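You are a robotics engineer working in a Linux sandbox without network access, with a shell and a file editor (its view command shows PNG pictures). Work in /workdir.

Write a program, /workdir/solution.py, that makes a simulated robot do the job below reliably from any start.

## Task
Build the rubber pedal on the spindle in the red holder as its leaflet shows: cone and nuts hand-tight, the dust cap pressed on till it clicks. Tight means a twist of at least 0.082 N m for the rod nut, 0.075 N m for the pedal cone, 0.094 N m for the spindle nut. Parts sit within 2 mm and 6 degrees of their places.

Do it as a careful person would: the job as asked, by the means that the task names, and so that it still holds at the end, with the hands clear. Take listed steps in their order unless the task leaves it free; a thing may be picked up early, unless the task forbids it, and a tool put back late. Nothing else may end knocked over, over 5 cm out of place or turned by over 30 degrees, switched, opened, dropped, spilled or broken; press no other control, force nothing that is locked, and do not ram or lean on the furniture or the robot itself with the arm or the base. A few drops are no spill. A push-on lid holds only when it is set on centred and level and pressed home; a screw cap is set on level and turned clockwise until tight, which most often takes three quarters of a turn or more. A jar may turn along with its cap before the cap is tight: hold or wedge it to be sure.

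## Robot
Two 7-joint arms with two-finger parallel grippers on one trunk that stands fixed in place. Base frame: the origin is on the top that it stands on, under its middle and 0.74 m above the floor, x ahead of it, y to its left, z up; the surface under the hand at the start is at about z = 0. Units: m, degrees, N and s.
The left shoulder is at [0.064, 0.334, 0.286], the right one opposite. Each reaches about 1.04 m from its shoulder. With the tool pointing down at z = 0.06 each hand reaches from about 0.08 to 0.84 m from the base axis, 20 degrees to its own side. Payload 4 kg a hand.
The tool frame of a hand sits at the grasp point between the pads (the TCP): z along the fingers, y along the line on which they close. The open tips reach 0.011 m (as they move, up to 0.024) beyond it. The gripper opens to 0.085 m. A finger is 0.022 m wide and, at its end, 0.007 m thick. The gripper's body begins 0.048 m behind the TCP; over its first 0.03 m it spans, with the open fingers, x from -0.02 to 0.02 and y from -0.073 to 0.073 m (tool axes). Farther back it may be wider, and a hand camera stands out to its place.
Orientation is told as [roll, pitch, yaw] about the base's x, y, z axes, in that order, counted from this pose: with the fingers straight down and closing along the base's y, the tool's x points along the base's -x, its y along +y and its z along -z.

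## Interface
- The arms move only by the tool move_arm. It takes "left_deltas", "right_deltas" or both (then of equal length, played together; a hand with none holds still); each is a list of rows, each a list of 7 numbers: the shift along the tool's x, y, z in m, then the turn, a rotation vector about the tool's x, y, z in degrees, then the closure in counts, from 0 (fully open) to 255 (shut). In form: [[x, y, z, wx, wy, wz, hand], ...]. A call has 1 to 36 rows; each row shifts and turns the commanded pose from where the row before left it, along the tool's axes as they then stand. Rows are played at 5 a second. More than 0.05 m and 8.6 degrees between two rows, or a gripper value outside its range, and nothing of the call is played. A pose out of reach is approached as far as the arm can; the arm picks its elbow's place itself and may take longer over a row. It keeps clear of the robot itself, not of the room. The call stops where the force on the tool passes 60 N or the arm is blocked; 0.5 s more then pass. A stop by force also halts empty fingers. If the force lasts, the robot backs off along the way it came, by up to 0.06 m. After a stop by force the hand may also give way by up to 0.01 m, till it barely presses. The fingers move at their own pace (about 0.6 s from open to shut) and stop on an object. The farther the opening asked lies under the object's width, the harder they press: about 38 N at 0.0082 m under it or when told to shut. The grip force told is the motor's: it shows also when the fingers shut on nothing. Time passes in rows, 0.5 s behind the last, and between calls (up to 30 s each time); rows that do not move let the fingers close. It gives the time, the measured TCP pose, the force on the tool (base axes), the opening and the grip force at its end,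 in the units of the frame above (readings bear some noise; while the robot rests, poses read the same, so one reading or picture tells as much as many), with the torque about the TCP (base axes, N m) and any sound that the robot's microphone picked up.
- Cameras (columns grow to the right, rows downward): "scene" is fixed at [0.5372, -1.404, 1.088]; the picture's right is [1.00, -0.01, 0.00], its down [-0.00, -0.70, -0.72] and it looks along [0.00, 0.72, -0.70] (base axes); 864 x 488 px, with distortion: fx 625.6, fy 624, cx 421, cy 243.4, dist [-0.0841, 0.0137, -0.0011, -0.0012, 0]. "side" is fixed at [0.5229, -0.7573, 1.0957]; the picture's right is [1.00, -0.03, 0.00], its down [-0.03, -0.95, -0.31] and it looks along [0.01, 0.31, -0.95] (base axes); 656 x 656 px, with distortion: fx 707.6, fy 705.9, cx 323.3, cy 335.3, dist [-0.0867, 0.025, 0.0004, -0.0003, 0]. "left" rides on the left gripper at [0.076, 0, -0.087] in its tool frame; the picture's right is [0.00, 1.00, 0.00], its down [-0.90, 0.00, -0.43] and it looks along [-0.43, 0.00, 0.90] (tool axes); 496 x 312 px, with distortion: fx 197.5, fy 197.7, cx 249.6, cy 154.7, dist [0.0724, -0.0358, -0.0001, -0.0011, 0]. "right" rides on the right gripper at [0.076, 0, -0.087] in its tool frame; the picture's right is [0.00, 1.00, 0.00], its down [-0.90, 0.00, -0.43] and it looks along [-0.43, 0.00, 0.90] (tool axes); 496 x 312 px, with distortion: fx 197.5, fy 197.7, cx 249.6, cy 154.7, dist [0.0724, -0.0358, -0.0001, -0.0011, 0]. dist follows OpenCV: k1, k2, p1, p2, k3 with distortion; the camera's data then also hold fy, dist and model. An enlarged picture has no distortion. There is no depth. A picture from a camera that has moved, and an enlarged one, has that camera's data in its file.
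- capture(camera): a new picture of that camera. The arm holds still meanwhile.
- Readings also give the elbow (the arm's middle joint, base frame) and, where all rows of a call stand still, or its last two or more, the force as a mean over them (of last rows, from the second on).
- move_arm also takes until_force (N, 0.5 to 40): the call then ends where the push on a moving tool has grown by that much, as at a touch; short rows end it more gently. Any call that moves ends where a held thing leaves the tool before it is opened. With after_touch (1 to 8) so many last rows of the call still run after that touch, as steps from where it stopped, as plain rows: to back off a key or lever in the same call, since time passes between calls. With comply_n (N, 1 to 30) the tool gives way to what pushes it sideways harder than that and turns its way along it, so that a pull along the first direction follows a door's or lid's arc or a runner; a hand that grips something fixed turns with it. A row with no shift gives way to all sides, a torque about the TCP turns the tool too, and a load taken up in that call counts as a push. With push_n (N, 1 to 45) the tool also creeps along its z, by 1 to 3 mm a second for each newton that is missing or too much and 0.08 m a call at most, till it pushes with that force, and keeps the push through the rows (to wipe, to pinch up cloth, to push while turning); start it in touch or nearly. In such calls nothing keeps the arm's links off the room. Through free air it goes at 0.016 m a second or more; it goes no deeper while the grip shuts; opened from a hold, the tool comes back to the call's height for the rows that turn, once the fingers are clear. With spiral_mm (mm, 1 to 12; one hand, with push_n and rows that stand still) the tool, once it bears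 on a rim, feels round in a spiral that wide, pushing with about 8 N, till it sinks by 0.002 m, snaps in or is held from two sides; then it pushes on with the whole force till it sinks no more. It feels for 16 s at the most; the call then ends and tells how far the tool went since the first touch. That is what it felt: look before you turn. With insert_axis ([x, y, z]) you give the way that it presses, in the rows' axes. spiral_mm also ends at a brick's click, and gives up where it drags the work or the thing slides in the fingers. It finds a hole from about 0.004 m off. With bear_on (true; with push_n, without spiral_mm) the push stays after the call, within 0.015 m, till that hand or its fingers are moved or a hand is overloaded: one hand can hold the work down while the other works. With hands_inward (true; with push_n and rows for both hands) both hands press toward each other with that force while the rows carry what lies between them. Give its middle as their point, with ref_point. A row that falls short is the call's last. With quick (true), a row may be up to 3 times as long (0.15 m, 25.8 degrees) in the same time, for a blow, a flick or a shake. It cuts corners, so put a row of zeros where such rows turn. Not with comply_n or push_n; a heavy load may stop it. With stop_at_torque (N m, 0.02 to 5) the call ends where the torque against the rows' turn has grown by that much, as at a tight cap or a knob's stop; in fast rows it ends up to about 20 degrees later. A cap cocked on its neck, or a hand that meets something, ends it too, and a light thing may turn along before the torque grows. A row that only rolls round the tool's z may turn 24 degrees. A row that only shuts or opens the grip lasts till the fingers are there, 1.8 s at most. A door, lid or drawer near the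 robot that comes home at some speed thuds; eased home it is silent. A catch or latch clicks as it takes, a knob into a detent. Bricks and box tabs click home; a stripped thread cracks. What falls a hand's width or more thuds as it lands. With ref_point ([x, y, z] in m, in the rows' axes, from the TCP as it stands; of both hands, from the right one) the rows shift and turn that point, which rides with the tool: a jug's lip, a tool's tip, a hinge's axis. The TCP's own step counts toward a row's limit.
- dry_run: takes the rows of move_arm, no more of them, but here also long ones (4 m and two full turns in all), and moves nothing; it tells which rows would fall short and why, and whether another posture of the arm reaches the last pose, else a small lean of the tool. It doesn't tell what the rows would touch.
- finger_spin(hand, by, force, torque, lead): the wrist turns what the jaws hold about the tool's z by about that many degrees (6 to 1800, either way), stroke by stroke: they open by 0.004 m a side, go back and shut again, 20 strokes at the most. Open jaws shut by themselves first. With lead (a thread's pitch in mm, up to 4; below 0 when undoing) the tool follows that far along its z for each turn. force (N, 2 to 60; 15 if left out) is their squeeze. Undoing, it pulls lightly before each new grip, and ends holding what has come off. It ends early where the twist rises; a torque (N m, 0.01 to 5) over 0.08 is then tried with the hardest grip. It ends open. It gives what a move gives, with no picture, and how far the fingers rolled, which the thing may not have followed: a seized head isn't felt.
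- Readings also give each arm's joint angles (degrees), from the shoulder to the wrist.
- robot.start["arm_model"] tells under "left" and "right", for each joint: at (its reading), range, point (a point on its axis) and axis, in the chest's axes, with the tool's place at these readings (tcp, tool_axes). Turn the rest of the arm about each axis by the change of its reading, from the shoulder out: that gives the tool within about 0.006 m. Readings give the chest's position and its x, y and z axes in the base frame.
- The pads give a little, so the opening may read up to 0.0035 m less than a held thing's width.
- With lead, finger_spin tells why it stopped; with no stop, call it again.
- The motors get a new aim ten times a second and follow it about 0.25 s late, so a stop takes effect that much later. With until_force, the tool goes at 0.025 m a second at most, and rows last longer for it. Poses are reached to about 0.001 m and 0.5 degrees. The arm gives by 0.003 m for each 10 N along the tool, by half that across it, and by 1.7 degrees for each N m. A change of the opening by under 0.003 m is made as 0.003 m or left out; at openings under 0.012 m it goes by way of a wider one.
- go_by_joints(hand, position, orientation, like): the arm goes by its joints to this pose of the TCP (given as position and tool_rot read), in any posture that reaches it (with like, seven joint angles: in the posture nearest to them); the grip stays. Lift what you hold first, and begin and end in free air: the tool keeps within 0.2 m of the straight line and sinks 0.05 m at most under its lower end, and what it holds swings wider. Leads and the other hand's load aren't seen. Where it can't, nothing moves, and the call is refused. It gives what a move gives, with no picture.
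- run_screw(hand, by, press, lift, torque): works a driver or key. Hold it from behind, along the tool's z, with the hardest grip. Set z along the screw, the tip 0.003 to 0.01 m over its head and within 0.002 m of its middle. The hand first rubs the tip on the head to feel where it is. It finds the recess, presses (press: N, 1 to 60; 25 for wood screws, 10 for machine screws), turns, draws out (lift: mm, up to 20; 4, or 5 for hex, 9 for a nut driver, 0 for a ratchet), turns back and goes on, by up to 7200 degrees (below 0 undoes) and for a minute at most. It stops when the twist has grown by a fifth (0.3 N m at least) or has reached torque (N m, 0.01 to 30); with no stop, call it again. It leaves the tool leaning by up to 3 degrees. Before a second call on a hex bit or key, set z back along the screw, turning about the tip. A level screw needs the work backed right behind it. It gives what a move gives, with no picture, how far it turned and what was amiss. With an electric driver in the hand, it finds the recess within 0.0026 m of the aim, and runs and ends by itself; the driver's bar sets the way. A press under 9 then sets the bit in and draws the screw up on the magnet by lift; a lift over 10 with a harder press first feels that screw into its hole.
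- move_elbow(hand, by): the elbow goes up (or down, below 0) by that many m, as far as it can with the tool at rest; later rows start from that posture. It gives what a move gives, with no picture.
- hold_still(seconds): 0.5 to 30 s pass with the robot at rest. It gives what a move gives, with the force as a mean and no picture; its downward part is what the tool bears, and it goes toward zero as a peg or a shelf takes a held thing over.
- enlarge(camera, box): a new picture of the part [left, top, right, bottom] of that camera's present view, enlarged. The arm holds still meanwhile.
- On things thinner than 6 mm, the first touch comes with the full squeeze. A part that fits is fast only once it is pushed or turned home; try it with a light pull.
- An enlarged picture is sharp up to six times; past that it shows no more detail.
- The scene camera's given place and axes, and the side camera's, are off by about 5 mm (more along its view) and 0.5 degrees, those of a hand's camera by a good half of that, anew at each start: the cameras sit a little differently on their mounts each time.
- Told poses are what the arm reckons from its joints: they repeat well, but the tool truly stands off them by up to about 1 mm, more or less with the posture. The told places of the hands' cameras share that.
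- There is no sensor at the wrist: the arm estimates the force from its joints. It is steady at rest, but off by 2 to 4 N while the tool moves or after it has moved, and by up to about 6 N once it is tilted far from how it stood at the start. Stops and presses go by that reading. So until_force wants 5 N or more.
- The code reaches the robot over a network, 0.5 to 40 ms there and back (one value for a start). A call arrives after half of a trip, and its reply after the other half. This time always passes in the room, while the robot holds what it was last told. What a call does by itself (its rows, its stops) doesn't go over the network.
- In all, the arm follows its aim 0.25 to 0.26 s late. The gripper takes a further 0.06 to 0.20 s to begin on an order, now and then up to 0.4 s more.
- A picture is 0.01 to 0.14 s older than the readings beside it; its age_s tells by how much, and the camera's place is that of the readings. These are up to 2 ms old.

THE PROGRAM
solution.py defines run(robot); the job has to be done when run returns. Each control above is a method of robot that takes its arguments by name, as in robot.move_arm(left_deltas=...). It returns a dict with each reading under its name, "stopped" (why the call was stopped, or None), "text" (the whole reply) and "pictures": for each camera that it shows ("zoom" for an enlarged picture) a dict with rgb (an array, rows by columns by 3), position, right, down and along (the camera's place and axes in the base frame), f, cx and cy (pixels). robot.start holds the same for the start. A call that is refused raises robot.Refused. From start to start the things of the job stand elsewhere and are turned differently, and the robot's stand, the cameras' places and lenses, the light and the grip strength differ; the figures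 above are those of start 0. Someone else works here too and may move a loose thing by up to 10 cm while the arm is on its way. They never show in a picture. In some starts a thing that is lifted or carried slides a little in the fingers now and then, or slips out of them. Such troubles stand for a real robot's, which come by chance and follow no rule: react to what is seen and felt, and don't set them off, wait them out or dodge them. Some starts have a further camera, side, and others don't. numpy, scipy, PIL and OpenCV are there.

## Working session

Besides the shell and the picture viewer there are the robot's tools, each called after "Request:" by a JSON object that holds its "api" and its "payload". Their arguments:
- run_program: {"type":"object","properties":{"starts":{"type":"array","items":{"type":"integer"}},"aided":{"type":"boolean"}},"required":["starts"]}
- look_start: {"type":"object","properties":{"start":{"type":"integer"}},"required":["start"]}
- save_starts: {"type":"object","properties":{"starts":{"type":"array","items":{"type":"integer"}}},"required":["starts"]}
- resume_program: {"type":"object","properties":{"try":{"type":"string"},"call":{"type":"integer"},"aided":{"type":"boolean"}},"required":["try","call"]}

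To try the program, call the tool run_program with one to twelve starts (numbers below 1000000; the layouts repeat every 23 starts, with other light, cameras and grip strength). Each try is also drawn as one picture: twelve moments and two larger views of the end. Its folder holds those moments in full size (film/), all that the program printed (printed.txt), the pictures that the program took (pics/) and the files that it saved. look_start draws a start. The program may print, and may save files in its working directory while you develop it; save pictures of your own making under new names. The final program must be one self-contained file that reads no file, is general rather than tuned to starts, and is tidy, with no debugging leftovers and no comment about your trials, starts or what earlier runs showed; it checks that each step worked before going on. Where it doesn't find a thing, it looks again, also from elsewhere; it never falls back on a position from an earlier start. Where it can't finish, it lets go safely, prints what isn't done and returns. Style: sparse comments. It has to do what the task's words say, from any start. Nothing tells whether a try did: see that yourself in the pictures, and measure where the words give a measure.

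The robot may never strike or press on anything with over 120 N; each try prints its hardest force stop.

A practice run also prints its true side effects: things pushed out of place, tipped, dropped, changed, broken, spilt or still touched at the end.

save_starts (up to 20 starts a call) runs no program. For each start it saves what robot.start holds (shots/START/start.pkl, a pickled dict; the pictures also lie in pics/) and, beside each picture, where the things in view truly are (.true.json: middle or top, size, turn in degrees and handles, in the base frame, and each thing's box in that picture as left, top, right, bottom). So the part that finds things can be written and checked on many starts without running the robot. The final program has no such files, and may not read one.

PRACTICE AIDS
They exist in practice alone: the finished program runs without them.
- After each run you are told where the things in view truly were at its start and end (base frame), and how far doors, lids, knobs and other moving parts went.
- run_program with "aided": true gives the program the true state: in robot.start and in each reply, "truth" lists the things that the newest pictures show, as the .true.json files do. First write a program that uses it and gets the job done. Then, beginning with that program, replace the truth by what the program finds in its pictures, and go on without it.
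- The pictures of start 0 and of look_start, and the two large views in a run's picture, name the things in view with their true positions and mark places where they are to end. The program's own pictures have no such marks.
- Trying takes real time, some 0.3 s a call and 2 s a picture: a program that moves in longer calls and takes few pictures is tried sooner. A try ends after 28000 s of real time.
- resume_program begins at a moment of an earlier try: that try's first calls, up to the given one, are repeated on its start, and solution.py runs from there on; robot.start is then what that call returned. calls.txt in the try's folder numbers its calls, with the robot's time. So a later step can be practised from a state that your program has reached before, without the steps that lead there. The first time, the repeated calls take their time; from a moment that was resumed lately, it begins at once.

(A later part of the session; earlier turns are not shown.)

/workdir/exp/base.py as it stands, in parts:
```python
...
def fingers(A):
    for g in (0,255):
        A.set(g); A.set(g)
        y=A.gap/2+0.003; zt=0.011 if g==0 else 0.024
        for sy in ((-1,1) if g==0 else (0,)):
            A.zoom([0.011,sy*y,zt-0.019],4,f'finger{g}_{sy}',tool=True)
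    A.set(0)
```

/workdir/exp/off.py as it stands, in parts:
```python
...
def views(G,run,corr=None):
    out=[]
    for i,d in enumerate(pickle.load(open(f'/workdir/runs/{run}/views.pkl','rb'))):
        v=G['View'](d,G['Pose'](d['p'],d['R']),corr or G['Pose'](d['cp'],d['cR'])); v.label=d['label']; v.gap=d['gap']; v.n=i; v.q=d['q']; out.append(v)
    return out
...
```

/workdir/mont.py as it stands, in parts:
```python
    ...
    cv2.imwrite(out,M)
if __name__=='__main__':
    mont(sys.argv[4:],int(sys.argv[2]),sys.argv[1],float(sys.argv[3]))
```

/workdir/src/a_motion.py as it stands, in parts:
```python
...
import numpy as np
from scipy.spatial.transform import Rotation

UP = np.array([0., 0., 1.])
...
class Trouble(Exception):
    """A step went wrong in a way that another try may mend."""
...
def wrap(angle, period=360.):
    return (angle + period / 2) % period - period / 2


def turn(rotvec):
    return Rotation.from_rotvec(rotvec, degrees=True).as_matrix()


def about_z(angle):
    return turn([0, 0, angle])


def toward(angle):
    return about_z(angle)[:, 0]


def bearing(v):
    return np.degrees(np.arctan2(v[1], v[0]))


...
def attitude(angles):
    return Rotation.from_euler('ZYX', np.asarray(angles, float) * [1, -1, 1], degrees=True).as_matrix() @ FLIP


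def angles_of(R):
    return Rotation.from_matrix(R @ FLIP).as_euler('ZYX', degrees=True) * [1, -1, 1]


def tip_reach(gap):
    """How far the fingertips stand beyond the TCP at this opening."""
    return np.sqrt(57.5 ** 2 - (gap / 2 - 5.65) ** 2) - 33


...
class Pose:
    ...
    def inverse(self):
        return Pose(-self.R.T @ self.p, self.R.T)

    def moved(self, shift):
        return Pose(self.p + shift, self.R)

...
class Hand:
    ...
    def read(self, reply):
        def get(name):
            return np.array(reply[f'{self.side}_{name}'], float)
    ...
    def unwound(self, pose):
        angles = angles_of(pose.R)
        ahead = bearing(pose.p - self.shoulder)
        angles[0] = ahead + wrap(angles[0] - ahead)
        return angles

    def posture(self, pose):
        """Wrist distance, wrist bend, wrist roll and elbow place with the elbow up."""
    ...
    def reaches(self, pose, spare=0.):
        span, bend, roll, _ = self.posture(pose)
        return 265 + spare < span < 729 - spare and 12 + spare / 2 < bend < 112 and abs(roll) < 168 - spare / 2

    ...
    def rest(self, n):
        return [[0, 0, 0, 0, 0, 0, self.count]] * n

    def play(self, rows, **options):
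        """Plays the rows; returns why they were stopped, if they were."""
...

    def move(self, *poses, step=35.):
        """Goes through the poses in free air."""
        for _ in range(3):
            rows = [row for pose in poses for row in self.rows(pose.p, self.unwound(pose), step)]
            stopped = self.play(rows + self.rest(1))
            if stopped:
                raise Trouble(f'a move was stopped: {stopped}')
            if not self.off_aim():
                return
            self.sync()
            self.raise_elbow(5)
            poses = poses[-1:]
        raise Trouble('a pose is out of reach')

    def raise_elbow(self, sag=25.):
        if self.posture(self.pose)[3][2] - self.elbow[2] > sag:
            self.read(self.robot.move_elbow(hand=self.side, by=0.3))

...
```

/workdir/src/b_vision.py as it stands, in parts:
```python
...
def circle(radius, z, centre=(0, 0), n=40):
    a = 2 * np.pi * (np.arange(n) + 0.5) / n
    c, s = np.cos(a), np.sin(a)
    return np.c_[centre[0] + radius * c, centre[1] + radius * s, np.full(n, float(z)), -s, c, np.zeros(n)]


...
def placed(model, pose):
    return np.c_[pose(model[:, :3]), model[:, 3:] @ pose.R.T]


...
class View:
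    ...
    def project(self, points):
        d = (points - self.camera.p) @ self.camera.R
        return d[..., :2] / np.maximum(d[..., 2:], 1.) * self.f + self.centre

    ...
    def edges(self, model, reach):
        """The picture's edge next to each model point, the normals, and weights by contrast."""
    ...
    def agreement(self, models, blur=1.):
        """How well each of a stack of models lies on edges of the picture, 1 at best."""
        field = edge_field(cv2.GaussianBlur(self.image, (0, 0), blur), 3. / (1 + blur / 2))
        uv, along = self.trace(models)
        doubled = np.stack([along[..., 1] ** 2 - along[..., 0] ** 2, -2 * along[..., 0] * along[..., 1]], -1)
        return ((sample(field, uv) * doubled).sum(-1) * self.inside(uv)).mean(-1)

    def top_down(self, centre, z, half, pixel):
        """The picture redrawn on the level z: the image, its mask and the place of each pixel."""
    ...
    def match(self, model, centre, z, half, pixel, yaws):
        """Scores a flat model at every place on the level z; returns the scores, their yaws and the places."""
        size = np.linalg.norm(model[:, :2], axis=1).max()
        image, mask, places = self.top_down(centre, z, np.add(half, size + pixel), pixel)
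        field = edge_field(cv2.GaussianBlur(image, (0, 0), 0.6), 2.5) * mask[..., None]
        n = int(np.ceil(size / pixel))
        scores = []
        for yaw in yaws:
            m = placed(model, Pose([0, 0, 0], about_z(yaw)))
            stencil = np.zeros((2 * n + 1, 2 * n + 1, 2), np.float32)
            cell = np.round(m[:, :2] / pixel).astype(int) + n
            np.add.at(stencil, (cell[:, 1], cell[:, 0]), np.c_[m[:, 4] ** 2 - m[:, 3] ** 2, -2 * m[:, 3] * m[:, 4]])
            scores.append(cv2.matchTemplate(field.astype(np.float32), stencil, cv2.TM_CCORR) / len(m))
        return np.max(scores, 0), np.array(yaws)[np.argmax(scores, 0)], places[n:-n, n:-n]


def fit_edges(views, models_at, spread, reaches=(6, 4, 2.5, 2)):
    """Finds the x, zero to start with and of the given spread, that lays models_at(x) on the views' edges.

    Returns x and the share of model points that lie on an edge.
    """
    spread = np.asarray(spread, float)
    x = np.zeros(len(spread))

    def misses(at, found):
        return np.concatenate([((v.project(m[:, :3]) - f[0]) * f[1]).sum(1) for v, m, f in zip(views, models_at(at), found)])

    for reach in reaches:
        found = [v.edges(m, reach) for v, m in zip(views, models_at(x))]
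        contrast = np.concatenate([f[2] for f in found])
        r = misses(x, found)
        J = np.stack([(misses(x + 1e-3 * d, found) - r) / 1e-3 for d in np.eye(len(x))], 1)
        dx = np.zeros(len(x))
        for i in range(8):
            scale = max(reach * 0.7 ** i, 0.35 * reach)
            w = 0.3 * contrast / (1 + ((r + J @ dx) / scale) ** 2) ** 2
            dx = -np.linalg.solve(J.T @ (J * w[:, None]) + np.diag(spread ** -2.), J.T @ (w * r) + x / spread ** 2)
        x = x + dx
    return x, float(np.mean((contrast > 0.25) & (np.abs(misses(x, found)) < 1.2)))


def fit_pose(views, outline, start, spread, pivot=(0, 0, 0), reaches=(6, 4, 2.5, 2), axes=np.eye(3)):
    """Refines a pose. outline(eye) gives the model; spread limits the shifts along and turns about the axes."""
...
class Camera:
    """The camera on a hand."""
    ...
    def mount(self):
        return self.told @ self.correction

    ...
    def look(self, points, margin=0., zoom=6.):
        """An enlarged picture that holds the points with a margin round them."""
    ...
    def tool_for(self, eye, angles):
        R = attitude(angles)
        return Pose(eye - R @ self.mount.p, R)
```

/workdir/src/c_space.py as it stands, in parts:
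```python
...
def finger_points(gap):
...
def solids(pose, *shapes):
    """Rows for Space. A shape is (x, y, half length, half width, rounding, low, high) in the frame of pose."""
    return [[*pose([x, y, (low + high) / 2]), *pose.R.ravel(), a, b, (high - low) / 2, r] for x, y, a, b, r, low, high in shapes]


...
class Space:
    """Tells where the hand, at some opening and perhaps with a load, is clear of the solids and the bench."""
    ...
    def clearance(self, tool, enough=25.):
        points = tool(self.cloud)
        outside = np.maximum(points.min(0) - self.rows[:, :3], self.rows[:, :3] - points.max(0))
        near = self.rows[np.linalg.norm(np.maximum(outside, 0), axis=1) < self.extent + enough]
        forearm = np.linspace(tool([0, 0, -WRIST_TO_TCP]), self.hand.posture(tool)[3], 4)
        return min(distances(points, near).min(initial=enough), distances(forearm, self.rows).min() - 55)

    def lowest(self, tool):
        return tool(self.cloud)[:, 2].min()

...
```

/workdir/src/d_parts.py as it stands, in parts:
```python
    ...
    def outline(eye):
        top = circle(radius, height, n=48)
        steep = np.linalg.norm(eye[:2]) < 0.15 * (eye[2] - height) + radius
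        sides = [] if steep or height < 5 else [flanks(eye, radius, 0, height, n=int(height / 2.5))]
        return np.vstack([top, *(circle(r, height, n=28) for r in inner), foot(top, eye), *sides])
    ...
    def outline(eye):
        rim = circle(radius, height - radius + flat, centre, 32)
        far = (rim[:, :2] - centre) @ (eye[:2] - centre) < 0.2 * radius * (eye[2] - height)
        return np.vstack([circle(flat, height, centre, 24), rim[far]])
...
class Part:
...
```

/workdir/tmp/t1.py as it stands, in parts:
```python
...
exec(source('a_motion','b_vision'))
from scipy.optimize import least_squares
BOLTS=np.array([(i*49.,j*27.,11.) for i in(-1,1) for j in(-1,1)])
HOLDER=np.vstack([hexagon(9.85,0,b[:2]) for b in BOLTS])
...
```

```bash
cd /workdir && python3 - <<'EOF'
s=open('src/a_motion.py').read()
s=s.replace('''    def move(self, *poses, step=35.):
        """Goes through the poses in free air."""
        for _ in range(3):
            rows = [row for pose in poses for row in self.rows(pose.p, self.unwound(pose), step)]
            stopped = self.play(rows + self.rest(1))
''','''    def move(self, *poses, step=35.):
        """Goes through the poses in free air."""
        for _ in range(3):
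            stopped = self.play([row for pose in poses for row in self.rows(pose.p, self.unwound(pose), step) + self.rest(1)])
''')
s=s.replace('''    def raise_elbow(self''','''    def settle(self, goal, within=0.2):
        """Brings the measured pose to the goal. The arm ignores tiny steps, so each one goes by way of a small hop."""
        for _ in range(6):
            shift, swing = goal.p - self.pose.p, wrap(angles_of(goal.R) - angles_of(self.pose.R))
            if np.linalg.norm(shift * [1, 1, 0.4]) < within and np.abs(swing).max() < 1.5 * within:
                return
            p, angles = self.aim + shift, self.angles + swing
            if self.play(self.rows(p + 3 * UP, angles, 20) + self.rest(1) + self.rows(p, angles, 1.5) + self.rest(1)):
                raise Trouble('the hand met something')

    def shift(self, by, step=10., **options):
        return self.play(self.rows(self.aim + by, self.angles, step) + self.rest(not options), **options)

    def raise_elbow(self''')
open('src/a_motion.py','w').write(s)
s=open('src/b_vision.py').read()
s=s.replace('''def fit_edges(''','''    def best_match(self, model, centre, z, half, pixel, yaws):
        scores, turns, places = self.match(model, centre, z, (half, half), pixel, yaws)
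        i = np.unravel_index(scores.argmax(), scores.shape)
        return Pose(places[i], about_z(turns[i])), float(scores[i])


def fit_edges(''').replace("places[n:-n, n:-n]\n\n\n    def best","places[n:-n, n:-n]\n\n    def best")
open('src/b_vision.py','w').write(s)
s=open('src/a_motion.py').read()
open('src/a_motion.py','w').write(s.replace("from scipy.spatial","from scipy.optimize import least_squares\nfrom scipy.spatial"))
EOF
cat > src/e_bench.py <<'EOF'


def search(view, outline, start, shifts, blur):
    """The best of the shifted poses, and how well it lies on the picture's edges."""
    model = placed(outline(start.inverse()(view.camera.p)), start)
    scores = view.agreement(model + np.pad(shifts, ((0, 0), (0, 3)))[:, None], blur)
    return start.moved(shifts[scores.argmax()]), float(scores.max())


def lattice(*axes):
    return np.array(list(itertools.product(*axes)), float)


def steps(half, step):
    return np.arange(-int(half / step), int(half / step) + 1) * step


def spot(view, outline, start, half=3., spread=(1, 1, 0.3, 0.1, 0.1, 1)):
    """Finds a thing that stands within half of where it is expected."""
    pixel = np.linalg.norm(view.camera.p - start.p) / view.f
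    step = max(2 * pixel, half / 16)
    pose, _ = search(view, outline, start, lattice(steps(half, step), steps(half, step), [0]), 0.7 * step / pixel)
    return fit_pose([view], outline, pose, spread, reaches=(4, 3, 2.5, 2))


class Bench:
    """Knows what stands where, and takes the hand round it."""

    def __init__(self, robot):
        self.robot, self.hand = robot, Hand(robot, 'right')
        self.camera = Camera(self.hand)
        self.parts, self.scenery = [], {}
        self.holder = self.held = self.grip = None

    def obstacles(self, without=()):
        rows = [row for group in self.scenery.values() for row in group]
        return rows + [row for part in self.parts if part is not self.held and part not in without for row in part.solids()]

    def space(self):
        load = self.grip(self.held.kind.hull) if self.held else np.zeros((0, 3))
        return Space(self.hand, self.obstacles(), self.hand.gap, load)

    def travel(self, goal, floor=105.):
        self.hand.move(*self.space().way(self.hand.pose, goal, floor))
        self.hand.raise_elbow()

    def overlook(self, point, distance, heading=None, aside=(0, 0, 0)):
        """Brings the camera as nearly over the point as the reach and the room allow."""
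        space, ahead = self.space(), bearing(point - self.hand.shoulder)
        heading = ahead if heading is None else ahead + wrap(heading - ahead)
        options = sorted(itertools.product((0, 40, 80, 130, 200), (0, 40, 80, 130), (0, 15, 30, 45), steps(150, 30)),
                         key=lambda o: o[0] + o[1] + o[2] + abs(ahead + o[3] - heading) / 3)
        for back, higher, tilt, side in options:
            tool = self.camera.tool_for(point + aside + (distance + higher) * UP - back * toward(ahead), [ahead + side, tilt, 0])
            if self.hand.reaches(tool, 6) and self.sees(tool, point) and min(space.clearance(tool), space.lowest(tool) - 50) > 19:
                return self.travel(tool)
        raise Trouble('a place cannot be looked at')

    def sees(self, tool, point):
        u, v = self.camera.pixel(tool, point) / self.camera.lens['rgb'].shape[1::-1]
        return 0.15 < u < 0.85 and 0.12 < v < 0.52

    def park_left_hand(self):
        left = Hand(self.robot, 'left')
        out = toward(bearing(left.pose.p - left.shoulder))
        left.play(left.rows(left.shoulder * [1, 1, 0] + 200 * out + 500 * UP, left.angles, 40))

    def find_holder(self):
        """Looks over the bench for a red thing with the holder's four bolts."""
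        for ahead, out in ((-10, 500), (20, 450), (-40, 450), (0, 620)):
            eye = self.hand.shoulder * [1, 1, 0] + out * toward(ahead) + 480 * UP
            self.hand.move(self.camera.tool_for(eye, [ahead, 15 + (out > 600) * 25, 0]))
            self.hand.raise_elbow()
            image, mask, places = self.camera.look(self.hand.pose([0, 0, 300]), 1000).top_down(eye + 90 * toward(ahead), 8, (400, 400), 2.)
            r, g, b = image.transpose(2, 0, 1)
            red = cv2.morphologyEx(np.uint8(mask & (r > 1.5 * g) & (g < 1.35 * b) & (r > 40)), cv2.MORPH_CLOSE, np.ones((5, 5)))
            count, labels = cv2.connectedComponents(red)
            middles = [places[labels == k].mean(0) for k in range(1, count) if 900 < (labels == k).sum() < 3500]
            found = [self.camera.look(m, 90).best_match(BOLT_HEADS, m, BOLTS[0, 2], 25, 0.8, range(-90, 90, 2)) for m in middles]
            pose, score = max(found, key=lambda f: f[1], default=(None, 0))
            if score > 0.6:
                self.holder = Pose(pose.p * [1, 1, 0], pose.R)
                self.scenery['holder'] = solids(self.holder, *HOLDER_SHAPES)
                return
        raise Trouble('the red holder was not found')

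    def calibrate(self):
        """Finds how the camera sits on the hand, and where the holder is, from views all round the holder."""
        sightings, ahead = [], bearing(self.holder.p - self.hand.shoulder)
        for side, tilt, out, z in ((-110, 0, 30, 265), (-100, 30, 0, 300), (-50, 0, 60, 265), (-10, 30, -40, 300),
                                   (0, 0, 0, 290), (50, 0, 50, 265), (70, 25, 0, 320), (100, 0, 30, 290)):
            tool = self.camera.tool_for(self.holder.p + out * toward(ahead + side) + z * UP, [ahead + side, tilt, 0])
            if not self.hand.reaches(tool) or self.space().clearance(tool) < 12:
                continue
            self.travel(tool)
            view = self.camera.look(self.holder(BOLTS), 14)
            pose, _ = view.best_match(BOLT_HEADS, self.holder.p, BOLTS[0, 2], 14, 0.5, self.holder.yaw + steps(3, 1.5))
            pose, share = fit_pose([view], lambda eye: BOLT_HEADS, pose, [2, 2, 4, 2, 2, 2])
            if share < 0.6:
                continue
            sightings += [(view, bolt, view.project(pose(bolt * [1, 1, 0]))) for bolt in BOLTS]
            foot = Pose(pose.p - BOLTS[0, 2] * UP, pose.R)
            view = self.camera.look(foot(SPINDLE_TOP * UP), 11)
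            pose, share = spot(view, SPINDLE, foot, 4, [1, 1, 1, 0, 0, 0])
            if share > 0.5:
                sightings.append((view, SPINDLE_TOP * UP, view.project(pose(SPINDLE_TOP * UP))))
        if len(sightings) < 16:
            raise Trouble('the holder was not seen well enough')

        def unknowns(x):
            return Pose(x[:3], turn(x[3:6])), Pose(self.holder.p + x[6:9], about_z(self.holder.yaw + x[9]))

        def misses(x):
            correction, holder = unknowns(x)
            out = []
            for view, point, pixel in sightings:
                view.camera = view.told @ correction
                out.append((view.project(holder(point)) - pixel) / view.f * np.linalg.norm(holder(point) - view.camera.p))
            return np.r_[np.ravel(out) / 0.25, x / [3, 3, 3, 0.4, 0.4, 0.4, 10, 10, 0.3, 3]]

        self.camera.correction, self.holder = unknowns(least_squares(misses, np.zeros(10), loss='soft_l1').x)
        self.scenery['holder'] = solids(self.holder, *HOLDER_SHAPES)
EOF
cat > src/g_handling.py <<'EOF'


def grip_for(kind, heading, width, tilt, roll=0.):
    """The part's pose in the tool's frame. Of a tilted pad only the lower corner reaches the part."""
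    s, c = np.sin(np.radians(tilt)), np.cos(np.radians(tilt))
    if kind.depth < 22 * s:
        x, back = kind.depth / (2 * s) - 11, kind.depth / (2 * c)
    else:
        x, back = 0., (kind.depth - 11 * s) / c
    R = attitude([heading, tilt, roll])
    return Pose(kind.pinch * UP - R @ [x, 0, tip_reach(width) - back], R).inverse()


class Handler(Bench):
    """Picks parts up and sets them on the pedal."""

    def sight(self, part, heading=None):
        """Measures a loose part from above."""
        kind = part.kind
        self.overlook(part.top, 185, heading)
        view = self.camera.look(part.pose(kind.hull), 12)
        pose, share = spot(view, kind.outline, part.pose, 8, [1, 1, 0.3, 0.1, 0.1, 3 * bool(kind.period)])
        log('sight', kind.name, pose.p, pose.yaw, share, show=(view, kind.outline, pose))
        if share < 0.45:
            raise Trouble(f'the {kind.name} is not where it was')
        part.pose = pose
        return view

    def seatings(self, kind, grip, width, seat):
        """The ways to hold the part at its seat: cost, the part's pose, and how far above it the hand must let go."""
        space, options = Space(self.hand, self.obstacles(), width + 6), []
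        for yaw in np.arange(0, 360, kind.period or 15):
            pose = seat @ Pose([0, 0, 0], about_z(yaw))
            tool = pose @ grip.inverse()
            if not (self.hand.reaches(tool, 4) and self.hand.reaches(Pose(tool.p + (160 - seat.p[2]) * UP, tool.R), 4)):
                continue
            for above in (0, 2, 4, 6, 9, 12, 15, 18, 22, 26, 30, 35, 40, 45):
                room = space.clearance(tool.moved(above * UP))
                if room > 1.5:
                    twist = abs(self.hand.posture(tool)[2])
                    options.append((2 * above + 3 * max(0, 4 - room) + twist / 15 + max(0, twist - 120) / 3, pose, above))
                    break
        return sorted(options, key=lambda o: o[0])

    def plan_grip(self, part, seat, level=False):
        """The best way to take the part: its pose in the tool's frame, and the width between the pads."""
        kind, options = part.kind, []
        for (heading, width), tilt, roll in itertools.product(kind.holds, range(0, 55, 5), (0, -4, 4, -8, 8, -12, 12)):
            grip = grip_for(kind, heading, width, tilt, roll)
            tool = part.pose @ grip.inverse()
            if (roll == 0 or kind is OUTER_PLATE) and self.hand.reaches(tool, 3) and self.hand.reaches(tool.moved(30 * UP), 3):
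                twist = abs(self.hand.posture(tool)[2])
                cost = abs(tilt - kind.tilt) + 8 * abs(roll) + twist / 20 + max(0, twist - 130) / 3 + 40 * (width < 6)
                options.append((cost + 60 * (level and tilt > 0), grip, width, tool))
        best, spaces = (np.inf,), {}
        for cost, grip, width, tool in sorted(options, key=lambda o: o[0]):
            if cost >= best[0]:
                break
            if width not in spaces:
                spaces[width] = Space(self.hand, self.obstacles([part]), width + 11)
            room = min(spaces[width].clearance(tool), 2 * spaces[width].clearance(tool.moved(30 * UP)) - 4)
            cost += 4 * max(0, 9 - room)
            if room > 1 and cost < best[0]:
                if seat is not None and not level:
                    cost += min((o[0] for o in self.seatings(kind, grip, width, seat)), default=np.inf)
                best = min(best, (cost, grip, width, room), key=lambda o: o[0])
        if best[0] == np.inf:
            raise Trouble(f'the {kind.name} cannot be reached')
        log('grip', kind.name, best[0], angles_of((part.pose @ best[1].inverse()).R), best[2], 'room', best[3])
        return best[1:3]

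    def pick(self, part, seat, level=False):
        hand, kind = self.hand, part.kind
        grip, width = self.plan_grip(part, seat, level)
        hand.grip(width + 11)
        above = self.sight(part, angles_of((part.pose @ grip.inverse()).R)[0])
        lift = (kind.height - kind.pinch + kind.depth + 10) * UP
        self.travel((part.pose @ grip.inverse()).moved(lift))
        view = self.camera.look(part.pose(kind.hull), 5)
        near, share = spot(view, kind.outline, part.pose, 2, [1, 1, 0.3, 0.1, 0.1, 2 * bool(kind.period)])
        log('hover', near.p - part.pose.p, share, show=(view, kind.outline, near))
        if share < 0.35:
            raise Trouble(f'the {kind.name} has been moved')
        start = Pose((near.p + part.pose.p) / 2, near.R)
        part.pose, share = fit_pose([above, view], kind.outline, start, [1, 1, 1, 0.1, 0.1, 2 * bool(kind.period)])
        log('both', part.pose.p, part.pose.yaw, share)
        tool = part.pose @ grip.inverse()
        hand.settle(tool.moved(lift), 0.35)
        if hand.shift(tool.p - hand.pose.p, 4, until_force=8):
            raise Trouble(f'the hand met something on its way to the {kind.name}')
        log('at', tool.inverse()(hand.pose.p))
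        before = hand.pose
        hand.grip(max(width - 7, 0))
        log('gap', hand.gap, hand.squeeze, hand.force)
        if not width - 4.5 < hand.gap < width + 2.5:
            raise Trouble(f'the {kind.name} was not gripped')
        self.held, self.width, self.grip = part, width, before.inverse() @ part.pose
        self.grip.p[1] -= self.grip(kind.pinch * UP)[1]
        hand.shift((35 if kind is REFLECTOR else 14) * UP, 3)
        self.check_grip()

    def check_grip(self):
        """Measures how the part sits in the fingers."""
        hand, kind = self.hand, self.held.kind
        pivot, expected = kind.pinch * UP, hand.pose @ self.grip
        view = self.camera.look(expected(kind.hull), 5)
        pose, score = search(view, kind.outline, expected, lattice(steps(3, 0.3), [0], steps(3, 0.6)) @ hand.pose.R.T, 2.)
        pose, share = fit_pose([view], kind.outline, pose, [1.5, 0.4, 1.5, 0.5, 3, 0.7], pivot, axes=hand.pose.R)
        grip = hand.pose.inverse() @ pose
        log('held', grip(pivot) - self.grip(pivot), Rotation.from_matrix(grip.R @ self.grip.R.T).as_rotvec(degrees=True), score, share,
            hand.gap, show=(view, kind.outline, pose))
        self.grip = grip

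    def sight_target(self, outline, pose, spread=(1, 1, 0.3, 0, 0, 0)):
        """Measures a feature of the pedal from above, with the hand turned as it will be to set the part on."""

    def fit(self, seat, entry, outline, feature):
        """Threads the held part on from the height entry. Returns the tool's pose with the part at its seat."""
        hand, kind = self.hand, self.held.kind
        options = self.seatings(kind, self.grip, self.width, seat)
        if not options:
            raise Trouble(f'the {kind.name} cannot be set on as it is held')
        _, pose, above = options[0]
        tool = pose @ self.grip.inverse()
        log('seat', angles_of(tool.R), above)
        points = placed(outline(300 * UP), feature)[:, :3]
        self.travel(self.lookout(tool.R, points))
        view = self.camera.look(points, 5)
        seen, share = spot(view, outline, feature, 2.5, [1, 1, 0.3, 0, 0, 2 * bool(kind.period > 60)])
        log('target', seen.p - feature.p, wrap(seen.yaw - feature.yaw), share, show=(view, outline, seen))
        pose = seen @ feature.inverse() @ pose
        hover = pose.moved((max(entry, 0) + 5 - pose.p[2]) * UP)
        self.travel((hover @ self.grip.inverse()).moved(6 * UP))
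        self.check_grip()
        hand.settle(hover @ self.grip.inverse())
        log('settled', (hand.pose @ self.grip).p - hover.p)
        return pose, above

    def lookout(self, R, points):
        """A pose of the tool from which the camera sees the points past the load, as steeply as may be."""
        space, middle = self.space(), points.mean(0)
        load = self.grip(self.held.kind.hull)
        blind = self.camera.pixel(Pose([0, 0, 0]), np.vstack([load, finger_points(self.hand.gap)]))
        heading = angles_of(R)[0]
        for out, aside, up in sorted(lattice(range(0, 90, 10), (0, -25, 25, -50, 50), range(125, 290, 15)),
                                     key=lambda o: np.hypot(o[0], o[1]) + o[2] / 4):
            eye = middle + about_z(heading) @ [out, aside, up]
            tool = Pose(eye - R @ self.camera.mount.p, R)
            uv = self.camera.pixel(tool, points[::4])
            if uv[:, 1].min() > 12 and np.linalg.norm(uv[:, None] - blind, axis=2).min() > 10:
                if self.hand.reaches(tool, 2) and space.clearance(tool) > 15 and space.lowest(tool) > 105:
                    return tool
        raise Trouble('the pedal cannot be seen past the part')

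    def height(self):
        return (self.hand.pose @ self.grip).p[2]

    def lower_to(self, z, step, force=6):
        stopped = self.hand.shift((z - self.height()) * UP, step, until_force=force)
        log('lower', z, '->', (self.hand.pose @ self.grip).p - self.holder.p, self.hand.force, stopped)
        return stopped

    def let_go(self, rise):
        self.hand.grip(self.width + 6)
        self.held.pose, self.held.fitted = self.hand.pose @ self.grip, True
        self.held = None
        self.hand.shift(rise * UP, 8)
EOF
cat > exp/dev.py <<'EOF'


import pickle, time, sys, os
np.set_printoptions(suppress=True,precision=2,linewidth=200)
VIEWS=[]; SHOWN=[]; LABEL=['']; CALLS=[0]; ROBOT=[None]
_look=Camera.look
def _dev_look(self,*a,**k):
    v=_look(self,*a,**k); v.label=LABEL[0]; v.gap=self.hand.gap; v.q=self.hand.joints
    VIEWS.append(dict(rgb=v.rgb,f=v.f,cx=v.centre[0],cy=v.centre[1],position=v.told.p/1000,right=v.told.R[:,0],down=v.told.R[:,1],along=v.told.R[:,2],label=v.label,gap=v.gap,q=v.q,p=v.tool.p,R=v.tool.R,cp=self.correction.p,cR=self.correction.R))
    v.n=len(VIEWS)-1
    return v
Camera.look=_dev_look
LOG=open('log.txt','w')
def log(*a,show=None,loud=False):
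    t=' '.join(f'{x:.2f}' if isinstance(x,(float,np.floating)) else str(x) for x in a)
    if show:
        v,o,p=show; VIEWS[v.n]['label']+=' '+str(a[0]); VIEWS[v.n]['pose']=(p.p,p.R); t+=f' #{v.n}'
        VIEWS[v.n]['model']=v.project(placed(o(p.inverse()(v.camera.p)),p)[:,:3])
    LOG.write(f'[{CALLS[0]}] {t}\n'); LOG.flush()
    if loud: print(t)
def dump(**k):
    pickle.dump(VIEWS,open('views.pkl','wb')); pickle.dump(k,open('extra.pkl','wb'))
class Counted:
    def __init__(s,r): s.r=r; s.start=r.start; s.Refused=r.Refused; s.truth={}; s.last=None
    def __getattr__(s,n):
        f=getattr(s.r,n)
        def g(**k):
            CALLS[0]+=1; o=f(**k); s.last=o
            for l in o['text'].splitlines():
                if any(w in l.lower() for w in ('sound','microphone','click','thud','crack','left the tool')): log('TEXT',l)
            return o
        return g
KINDS={k.name:k for k in list(globals().values()) if isinstance(k,Kind)}
def pk(p): return None if p is None else (p.p,p.R)
def save(job,name):
    pickle.dump(dict(calls=CALLS[0],corr=pk(job.camera.correction),holder=pk(job.holder),scenery=job.scenery,parts=[(p.kind.name,pk(p.pose),p.fitted) for p in job.parts],
      held=job.parts.index(job.held) if job.held else None,grip=pk(job.grip),width=getattr(job,'width',0),aim=job.hand.aim,angles=job.hand.angles,count=job.hand.count,
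      start={k:v for k,v in job.robot.start.items()}),open(f'state_{name}.pkl','wb'))
    log('SAVED',name,'call',CALLS[0])
def restore(cls,robot,path):
    s=pickle.load(open('/workdir/runs/'+path,'rb')); now=robot.start; robot.start=s['start']; job=cls(robot); CALLS[0]=s['calls']
    job.hand.read(now if 'right_position' in now else robot.hold_still(seconds=0.5)); job.hand.aim,job.hand.angles,job.hand.count=s['aim'],s['angles'],s['count']
    job.camera.correction=Pose(*s['corr']); job.holder=Pose(*s['holder']); job.scenery=s['scenery']; job.width=s['width']
    for n,p,f in s['parts']:
        job.parts.append(Part(KINDS[n],Pose(*p))); job.parts[-1].fitted=f
    if s['held'] is not None: job.held=job.parts[s['held']]; job.grip=Pose(*s['grip'])
    return job
TRUE={'dust seal':SEAL,'pedal ball race':RACE,'inner plate':INNER_PLATE,'pedal barrel':BARREL,'tread block':BLOCK,'pedal reflector':REFLECTOR,'outer plate':OUTER_PLATE,'race cup':CUP,'brass washer':WASHER,'rod nut':ROD_NUT,'pedal cone':CONE,'spindle nut':SPINDLE_NUT}
def from_truth(job):
    for t in job.robot.start['truth']:
        k=TRUE.get(t['name'])
        if k: job.parts.append(Part(k,Pose([1000*t['centre'][0],1000*t['centre'][1],k.rest],about_z(t['yaw']))))
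def snap(job,name,cam='scene',half=110,z=80):
    c=job.robot.start['pictures'][cam]; d=np.c_[c['right'],c['down'],c['along']].T@(job.holder.p+[0,0,z]-1000*np.array(c['position']))
    u=d[:2]/d[2]*c['f']+[c['cx'],c['cy']]; h=half/d[2]*c['f']
    o=job.robot.enlarge(camera=cam,box=[float(x) for x in (u[0]-h,u[1]-h,u[0]+h,u[1]+h)])
    cv2.imwrite(f'snap_{name}.png',o['pictures']['zoom']['rgb'][...,::-1])
    for t in o.get('truth',[]):
        q=job.holder.inverse()(1000*np.array(t['centre']))
        if np.linalg.norm(q[:2])<50: log('  true',t['name'],q.round(1),t['foot_top_z'],'yaw',wrap(t['yaw']-job.holder.yaw),'tilt',t['tilt'])
EOF
cat > exp/e5.py <<'EOF'
def run(robot):
    robot=Counted(robot); job=Handler(robot)
    try:
        job.park_left_hand(); job.find_holder(); job.calibrate()
        log('cal',job.camera.correction.p,Rotation.from_matrix(job.camera.correction.R).as_rotvec(degrees=True),job.holder.p,job.holder.yaw)
        from_truth(job); save(job,'cal')
        def one(kind): return min((p for p in job.parts if p.kind is kind and not p.fitted),key=lambda p:p.pose.p[0])
        for kind in (SEAL,RACE,INNER_PLATE,BARREL):
            LABEL[0]=kind.name
            part=one(kind); seat=job.holder.moved(kind.seat*UP)
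            job.pick(part,seat)
            pose,above=job.fit(seat,SPINDLE_TOP,SPINDLE,job.holder)
            if job.lower_to(SPINDLE_TOP-6,1): raise Trouble('hit')
            job.lower_to(kind.seat+above+4,3); job.lower_to(kind.seat+above-(above==0)*3,1)
            snap(job,kind.name+'0')
            job.let_go(60); part.pose=pose
            job.check=job.camera.look(pose(kind.hull),8)
            snap(job,kind.name+'1'); save(job,kind.name)
    except Trouble as e: log('TROUBLE',e,loud=True)
    finally: dump()
EOF
cat > vw.py <<'EOF'
import pickle,sys,cv2,numpy as np,glob
def load(run): return pickle.load(open(glob.glob(f'/workdir/runs/{run}*/views.pkl')[0],'rb'))
def sheet(ims,cols,out='/workdir/tmp/m1.png',scale=1.0,labels=None):
    ims=[cv2.resize(i,None,fx=scale,fy=scale,interpolation=cv2.INTER_AREA if scale<1 else cv2.INTER_CUBIC) for i in ims]
    h=max(i.shape[0] for i in ims); w=max(i.shape[1] for i in ims)
    M=np.zeros(((len(ims)+cols-1)//cols*h,cols*w,3),np.uint8)
    for k,i in enumerate(ims):
        i=np.ascontiguousarray(i if i.ndim==3 else np.dstack([i]*3))
        if labels: cv2.putText(i,str(labels[k]),(3,13),0,0.45,(255,255,0),1,cv2.LINE_AA)
        M[(k//cols)*h:(k//cols)*h+i.shape[0],(k%cols)*w:(k%cols)*w+i.shape[1]]=i
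    cv2.imwrite(out,M[...,::-1])
def drawn(v,gamma=0.8):
    im=np.ascontiguousarray(((v['rgb']/255.)**gamma*255).astype(np.uint8))
    for u in v.get('model',[]):
        if np.abs(u).max()<2000: cv2.circle(im,(int(u[0]*16),int(u[1]*16)),10,(0,255,255),-1,cv2.LINE_AA,4)
    return im
if __name__=='__main__':
    V=load(sys.argv[1])
    if len(sys.argv)==2: print([(i,v['label']) for i,v in enumerate(V)])
    else:
        idx=[i for i in eval(sys.argv[2]) if i<len(V)]; sheet([drawn(V[i]) for i in idx],int(sys.argv[3]),scale=float(sys.argv[4]) if len(sys.argv)>4 else 1,labels=[f"{i} {V[i]['label']}" for i in idx],out=sys.argv[5] if len(sys.argv)>5 else '/workdir/tmp/m1.png')
EOF
cat > dv.sh <<'EOF'
#!/bin/bash
cat src/*.py exp/dev.py exp/$1.py > /workdir/solution.py; python3 -m py_compile solution.py
EOF
chmod +x dv.sh; ./dv.sh e5
```

```text
(no output)
```

Request:
{"api": "run_program", "payload": {"starts": [0], "aided": true}}

```text
start 0: the program ran to its end; ended at 238 s after 148 calls; force stops 0; side effects: none; picture: runs/008_start0/film.png
truly, at the start (base frame, m): dust seal middle [0.404, -0.333, 0.021], turned -36.0 degrees; pedal ball race middle [0.438, -0.358, 0.021], turned -36.0 degrees; inner plate middle [0.521, -0.26, 0.043], turned -55.0 degrees; pedal barrel middle [0.567, -0.233, 0.033], turned -3.0 degrees; tread block middle [0.587, -0.174, 0.033], turned 4.0 degrees; tread block middle [0.635, -0.262, 0.033], turned 73.0 degrees; pedal reflector middle [0.748, -0.331, 0.031], turned -46.0 degrees; pedal reflector middle [0.783, -0.366, 0.031], turned -46.0 degrees; outer plate middle [0.863, -0.455, 0.014], turned -45.0 degrees; race cup middle [0.703, -0.356, 0.005], turned -46.0 degrees; pedal ball race middle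 [0.472, -0.382, 0.021], turned -36.0 degrees; brass washer middle [0.506, -0.407, 0.02], turned -36.0 degrees; rod nut middle [0.488, -0.534, 0.004], turned 63.0 degrees; rod nut middle [0.842, -0.503, 0.004], turned 98.0 degrees; pedal cone middle [0.836, -0.632, 0.007], turned -120.0 degrees; spindle nut middle [0.74, -0.51, 0.004], turned -163.0 degrees
truly, at the end (base frame, m): dust seal middle [0.658, -0.389, 0.032], turned -180.0 degrees; pedal ball race middle [0.658, -0.389, 0.036], turned 0.0 degrees; inner plate middle [0.657, -0.389, 0.077], turned -45.0 degrees; pedal barrel middle [0.658, -0.388, 0.074], turned -15.0 degrees; tread block middle [0.587, -0.174, 0.033], turned 4.0 degrees; tread block middle [0.635, -0.262, 0.033], turned 73.0 degrees; pedal reflector middle [0.748, -0.331, 0.031], turned -46.0 degrees; pedal reflector middle [0.783, -0.366, 0.031], turned -46.0 degrees; outer plate middle [0.863, -0.455, 0.014], turned -45.0 degrees; race cup middle [0.703, -0.356, 0.005], turned -46.0 degrees; pedal ball race middle [0.472, -0.382, 0.021], turned -36.0 degrees; brass washer middle [0.506, -0.407, 0.02], turned -36.0 degrees; rod nut middle [0.488, -0.534, 0.004], turned 63.0 degrees; rod nut middle [0.842, -0.503, 0.004], turned 98.0 degrees; pedal cone middle [0.836, -0.632, 0.007], turned -120.0 degrees; spindle nut middle [0.74, -0.51, 0.004], turned -163.0 degrees
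```

```bash
cd /workdir && cat runs/008_start0/log.txt; python3 vw.py 008 "range(18,46)" 5 0.8
```

```text
[30] cal [2.7  1.05 1.66] [0.39 0.02 0.19] [ 657.48 -389.3    -0.05] -45.15
[30] SAVED cal call 30
[30] grip dust seal 25.36 [99. 25. -0.] 24 room 12.72
[33] sight dust seal [ 404.01 -333.59   18.92] -36.00 0.99 #18
[35] hover [ 0.32 -0.02 -0.01] 0.93 #19
[35] both [ 404.21 -333.58   19.01] -36.00 0.73
[38] at [-0.01 -0.15 -0.06]
[39] gap 24.00 22.30 [-0.3 -1.  -1.2]
[41] held [-1.42  0.14  2.14] [ 0.   -1.67  0.  ] 0.70 0.58 24.00 #20
[41] seat [-44.75  26.67   0.1 ] 0
[44] target [-0.03 -0.27 -0.04] 0.00 1.00 #21
[46] held [ 2.11 -0.29 -1.26] [-0.01 -0.35 -0.01] 0.68 0.71 24.00 #22
[52] settled [-0.22  0.34 -0.1 ]
[53] lower 133.50 -> [ -0.55  -0.03 133.35] [-1.2 -0.4 -0.6] None
[54] lower 33 -> [ 0.55 -0.73 35.05] [ 0.1 -0.2  0.6] None
[55] lower 26 -> [ 0.35 -0.73 29.45] [ 0.3 -0.3  0.6] stopped in row 9 (right hand): the force on the tool changed by as much as was asked; the commanded pose now lies on the row's line, as far along as the tool got
[56]   true dust seal [ 0.2  0.6 32. ] [0.03, 0.034] yaw -134.85 tilt 0
[60]   true dust seal [ 0.2  0.6 32. ] [0.03, 0.034] yaw -134.85 tilt 0
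[60] SAVED dust seal call 60
[60] grip ball race 27.02 [-66.  25.  -0.] 20.60 room 10.73
[63] sight ball race [ 438.02 -358.11   18.97] -36.00 0.68 #24
[65] hover [-0.11  0.03  0.02] 0.54 #25
[65] both [ 437.97 -358.03   19.07] -36.00 0.64
[67] at [-0.15  0.27  0.54]
[68] gap 21.30 22.30 [ 1.1 -0.5 -1. ]
[70] held [ 0.91 -0.4  -0.2 ] [-0.01  0.29 -0.01] 0.53 0.50 21.30 #26
[70] seat [-30.26  24.62   0.31] 2
[72] target [-0.01  0.14 -0.03] 0.00 0.91 #27
[74] held [-0.51  0.5   0.09] [-0.02  0.23 -0.02] 0.44 0.55 21.30 #28
[79] settled [-0.04 -0.01 -0.3 ]
[80] lower 133.50 -> [  0.55   0.03 133.55] [-0.2  0.   0.1] None
[81] lower 39 -> [ 1.15  0.03 39.25] [ 0.2 -0.3 -0.8] None
[82] lower 35 -> [ 0.73 -0.41 37.15] [-1.3 -0.7  2.3] None
[83]   true dust seal [ 0.2  0.6 32. ] [0.03, 0.034] yaw -134.85 tilt 0
[83]   true pedal ball race [ 0.9  1.3 39. ] [0.036, 0.041] yaw 45.15 tilt 1
[87]   true dust seal [ 0.2  0.6 32. ] [0.03, 0.034] yaw -134.85 tilt 0
[87]   true pedal ball race [ 0.2  0.6 36. ] [0.034, 0.038] yaw 45.15 tilt 0
[87] SAVED ball race call 87
[87] grip inner plate 4.63 [35. -0.  0.] 64.00 room 25.00
[91] sight inner plate [ 520.78 -260.48    0.02] -54.15 0.49 #30
[93] hover [-1.29 -1.05  0.03] 0.45 #31
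[93] both [ 520.72 -260.52    3.48] -54.84 0.73
[99] at [-0.39 -0.17 -0.32]
[100] gap 63.50 22.70 [ 0.6 -1.2  2.9]
[102] held [ 1.03  0.08 -1.44] [-0.2  -0.41  0.2 ] 0.90 0.96 63.50 #32
[102] seat [45.1   0.41  0.1 ] 0
[104] target [ 0.08  0.27 -0.02] 0.00 0.84 #33
[106] held [-0.34 -0.04  0.79] [ 0.11 -0.28  0.1 ] 0.87 0.93 63.50 #34
[110] settled [ 0.37 -0.17 -0.26]
[111] lower 133.50 -> [ -0.25   0.21 132.89] [-0.7  0.1 -0.1] None
[112] lower 41 -> [ 0.85  0.7  40.49] [-0.4 -0.3  0.6] None
[113] lower 34 -> [ 1.16  1.4  38.38] [-0.5 -0.4  1.5] stopped in row 7 (right hand): the force on the tool changed by as much as was asked; the commanded pose now lies on the row's line, as far along as the tool got
[114]   true dust seal [ 0.2  0.6 32. ] [0.03, 0.034] yaw -134.85 tilt 1
[114]   true pedal ball race [ 0.2  0.6 36. ] [0.034, 0.038] yaw 45.15 tilt 1
[114]   true inner plate [ 0.2  0.6 77. ] [0.034, 0.121] yaw 0.15 tilt 1
[118]   true dust seal [ 0.2  0.6 32. ] [0.03, 0.034] yaw -134.85 tilt 0
[118]   true pedal ball race [ 0.2  0.6 36. ] [0.034, 0.038] yaw 45.15 tilt 0
[118]   true inner plate [-0.5 -0.1 77. ] [0.033, 0.121] yaw 0.15 tilt 0
[118] SAVED inner plate call 118
[118] grip barrel 0.69 [12. -0.  0.] 16.60 room 15.59
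[121] sight barrel [ 566.48 -233.59   -0.  ] -3.00 0.75 #36
[123] hover [ 0.46  0.06 -0.04] 0.81 #37
[123] both [ 566.52 -233.59   -0.66] -3.00 0.70
[127] at [-0.24 -0.24  0.87]
[128] gap 16.80 22.40 [ 0.7 -1.   0.7]
[130] held [-0.28  0.03  1.31] [-0.05  0.31 -0.  ] 0.87 0.87 16.80 #38
[130] seat [-0.15  0.06 -0.04] 0
[132] target [ 0.17 -0.09 -0.06] 0.00 0.98 #39
[134] held [-0.48 -0.16  0.85] [-0.06  0.19  0.  ] 0.80 0.88 16.80 #40
[140] settled [ 0.01 -0.2   0.17]
[141] lower 133.50 -> [  0.28  -0.19 132.92] [0.3 0.5 0.5] None
[142] lower 44 -> [-0.02  0.21 43.52] [-0.8 -0.8 -0.3] None
[143] lower 37 -> [ 0.1   0.51 39.82] [-2.7 -0.7  3.4] None
[144]   true dust seal [ 0.2  0.6 32. ] [0.03, 0.034] yaw -134.85 tilt 0
[144]   true pedal ball race [ 0.2  0.6 36. ] [0.034, 0.038] yaw 45.15 tilt 0
[144]   true inner plate [ 0.2  0.6 77. ] [0.034, 0.121] yaw 0.15 tilt 0
[144]   true pedal barrel [ 0.2  0.6 74. ] [0.041, 0.107] yaw 30.15 tilt 0
[148]   true dust seal [ 0.2  0.6 32. ] [0.03, 0.034] yaw -134.85 tilt 0
[148]   true pedal ball race [ 0.2  0.6 36. ] [0.034, 0.038] yaw 45.15 tilt 0
[148]   true inner plate [-0.5 -0.1 77. ] [0.033, 0.121] yaw 0.15 tilt 0
[148]   true pedal barrel [-0.6  1.3 74. ] [0.041, 0.107] yaw 30.15 tilt 0
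[148] SAVED barrel call 148
```

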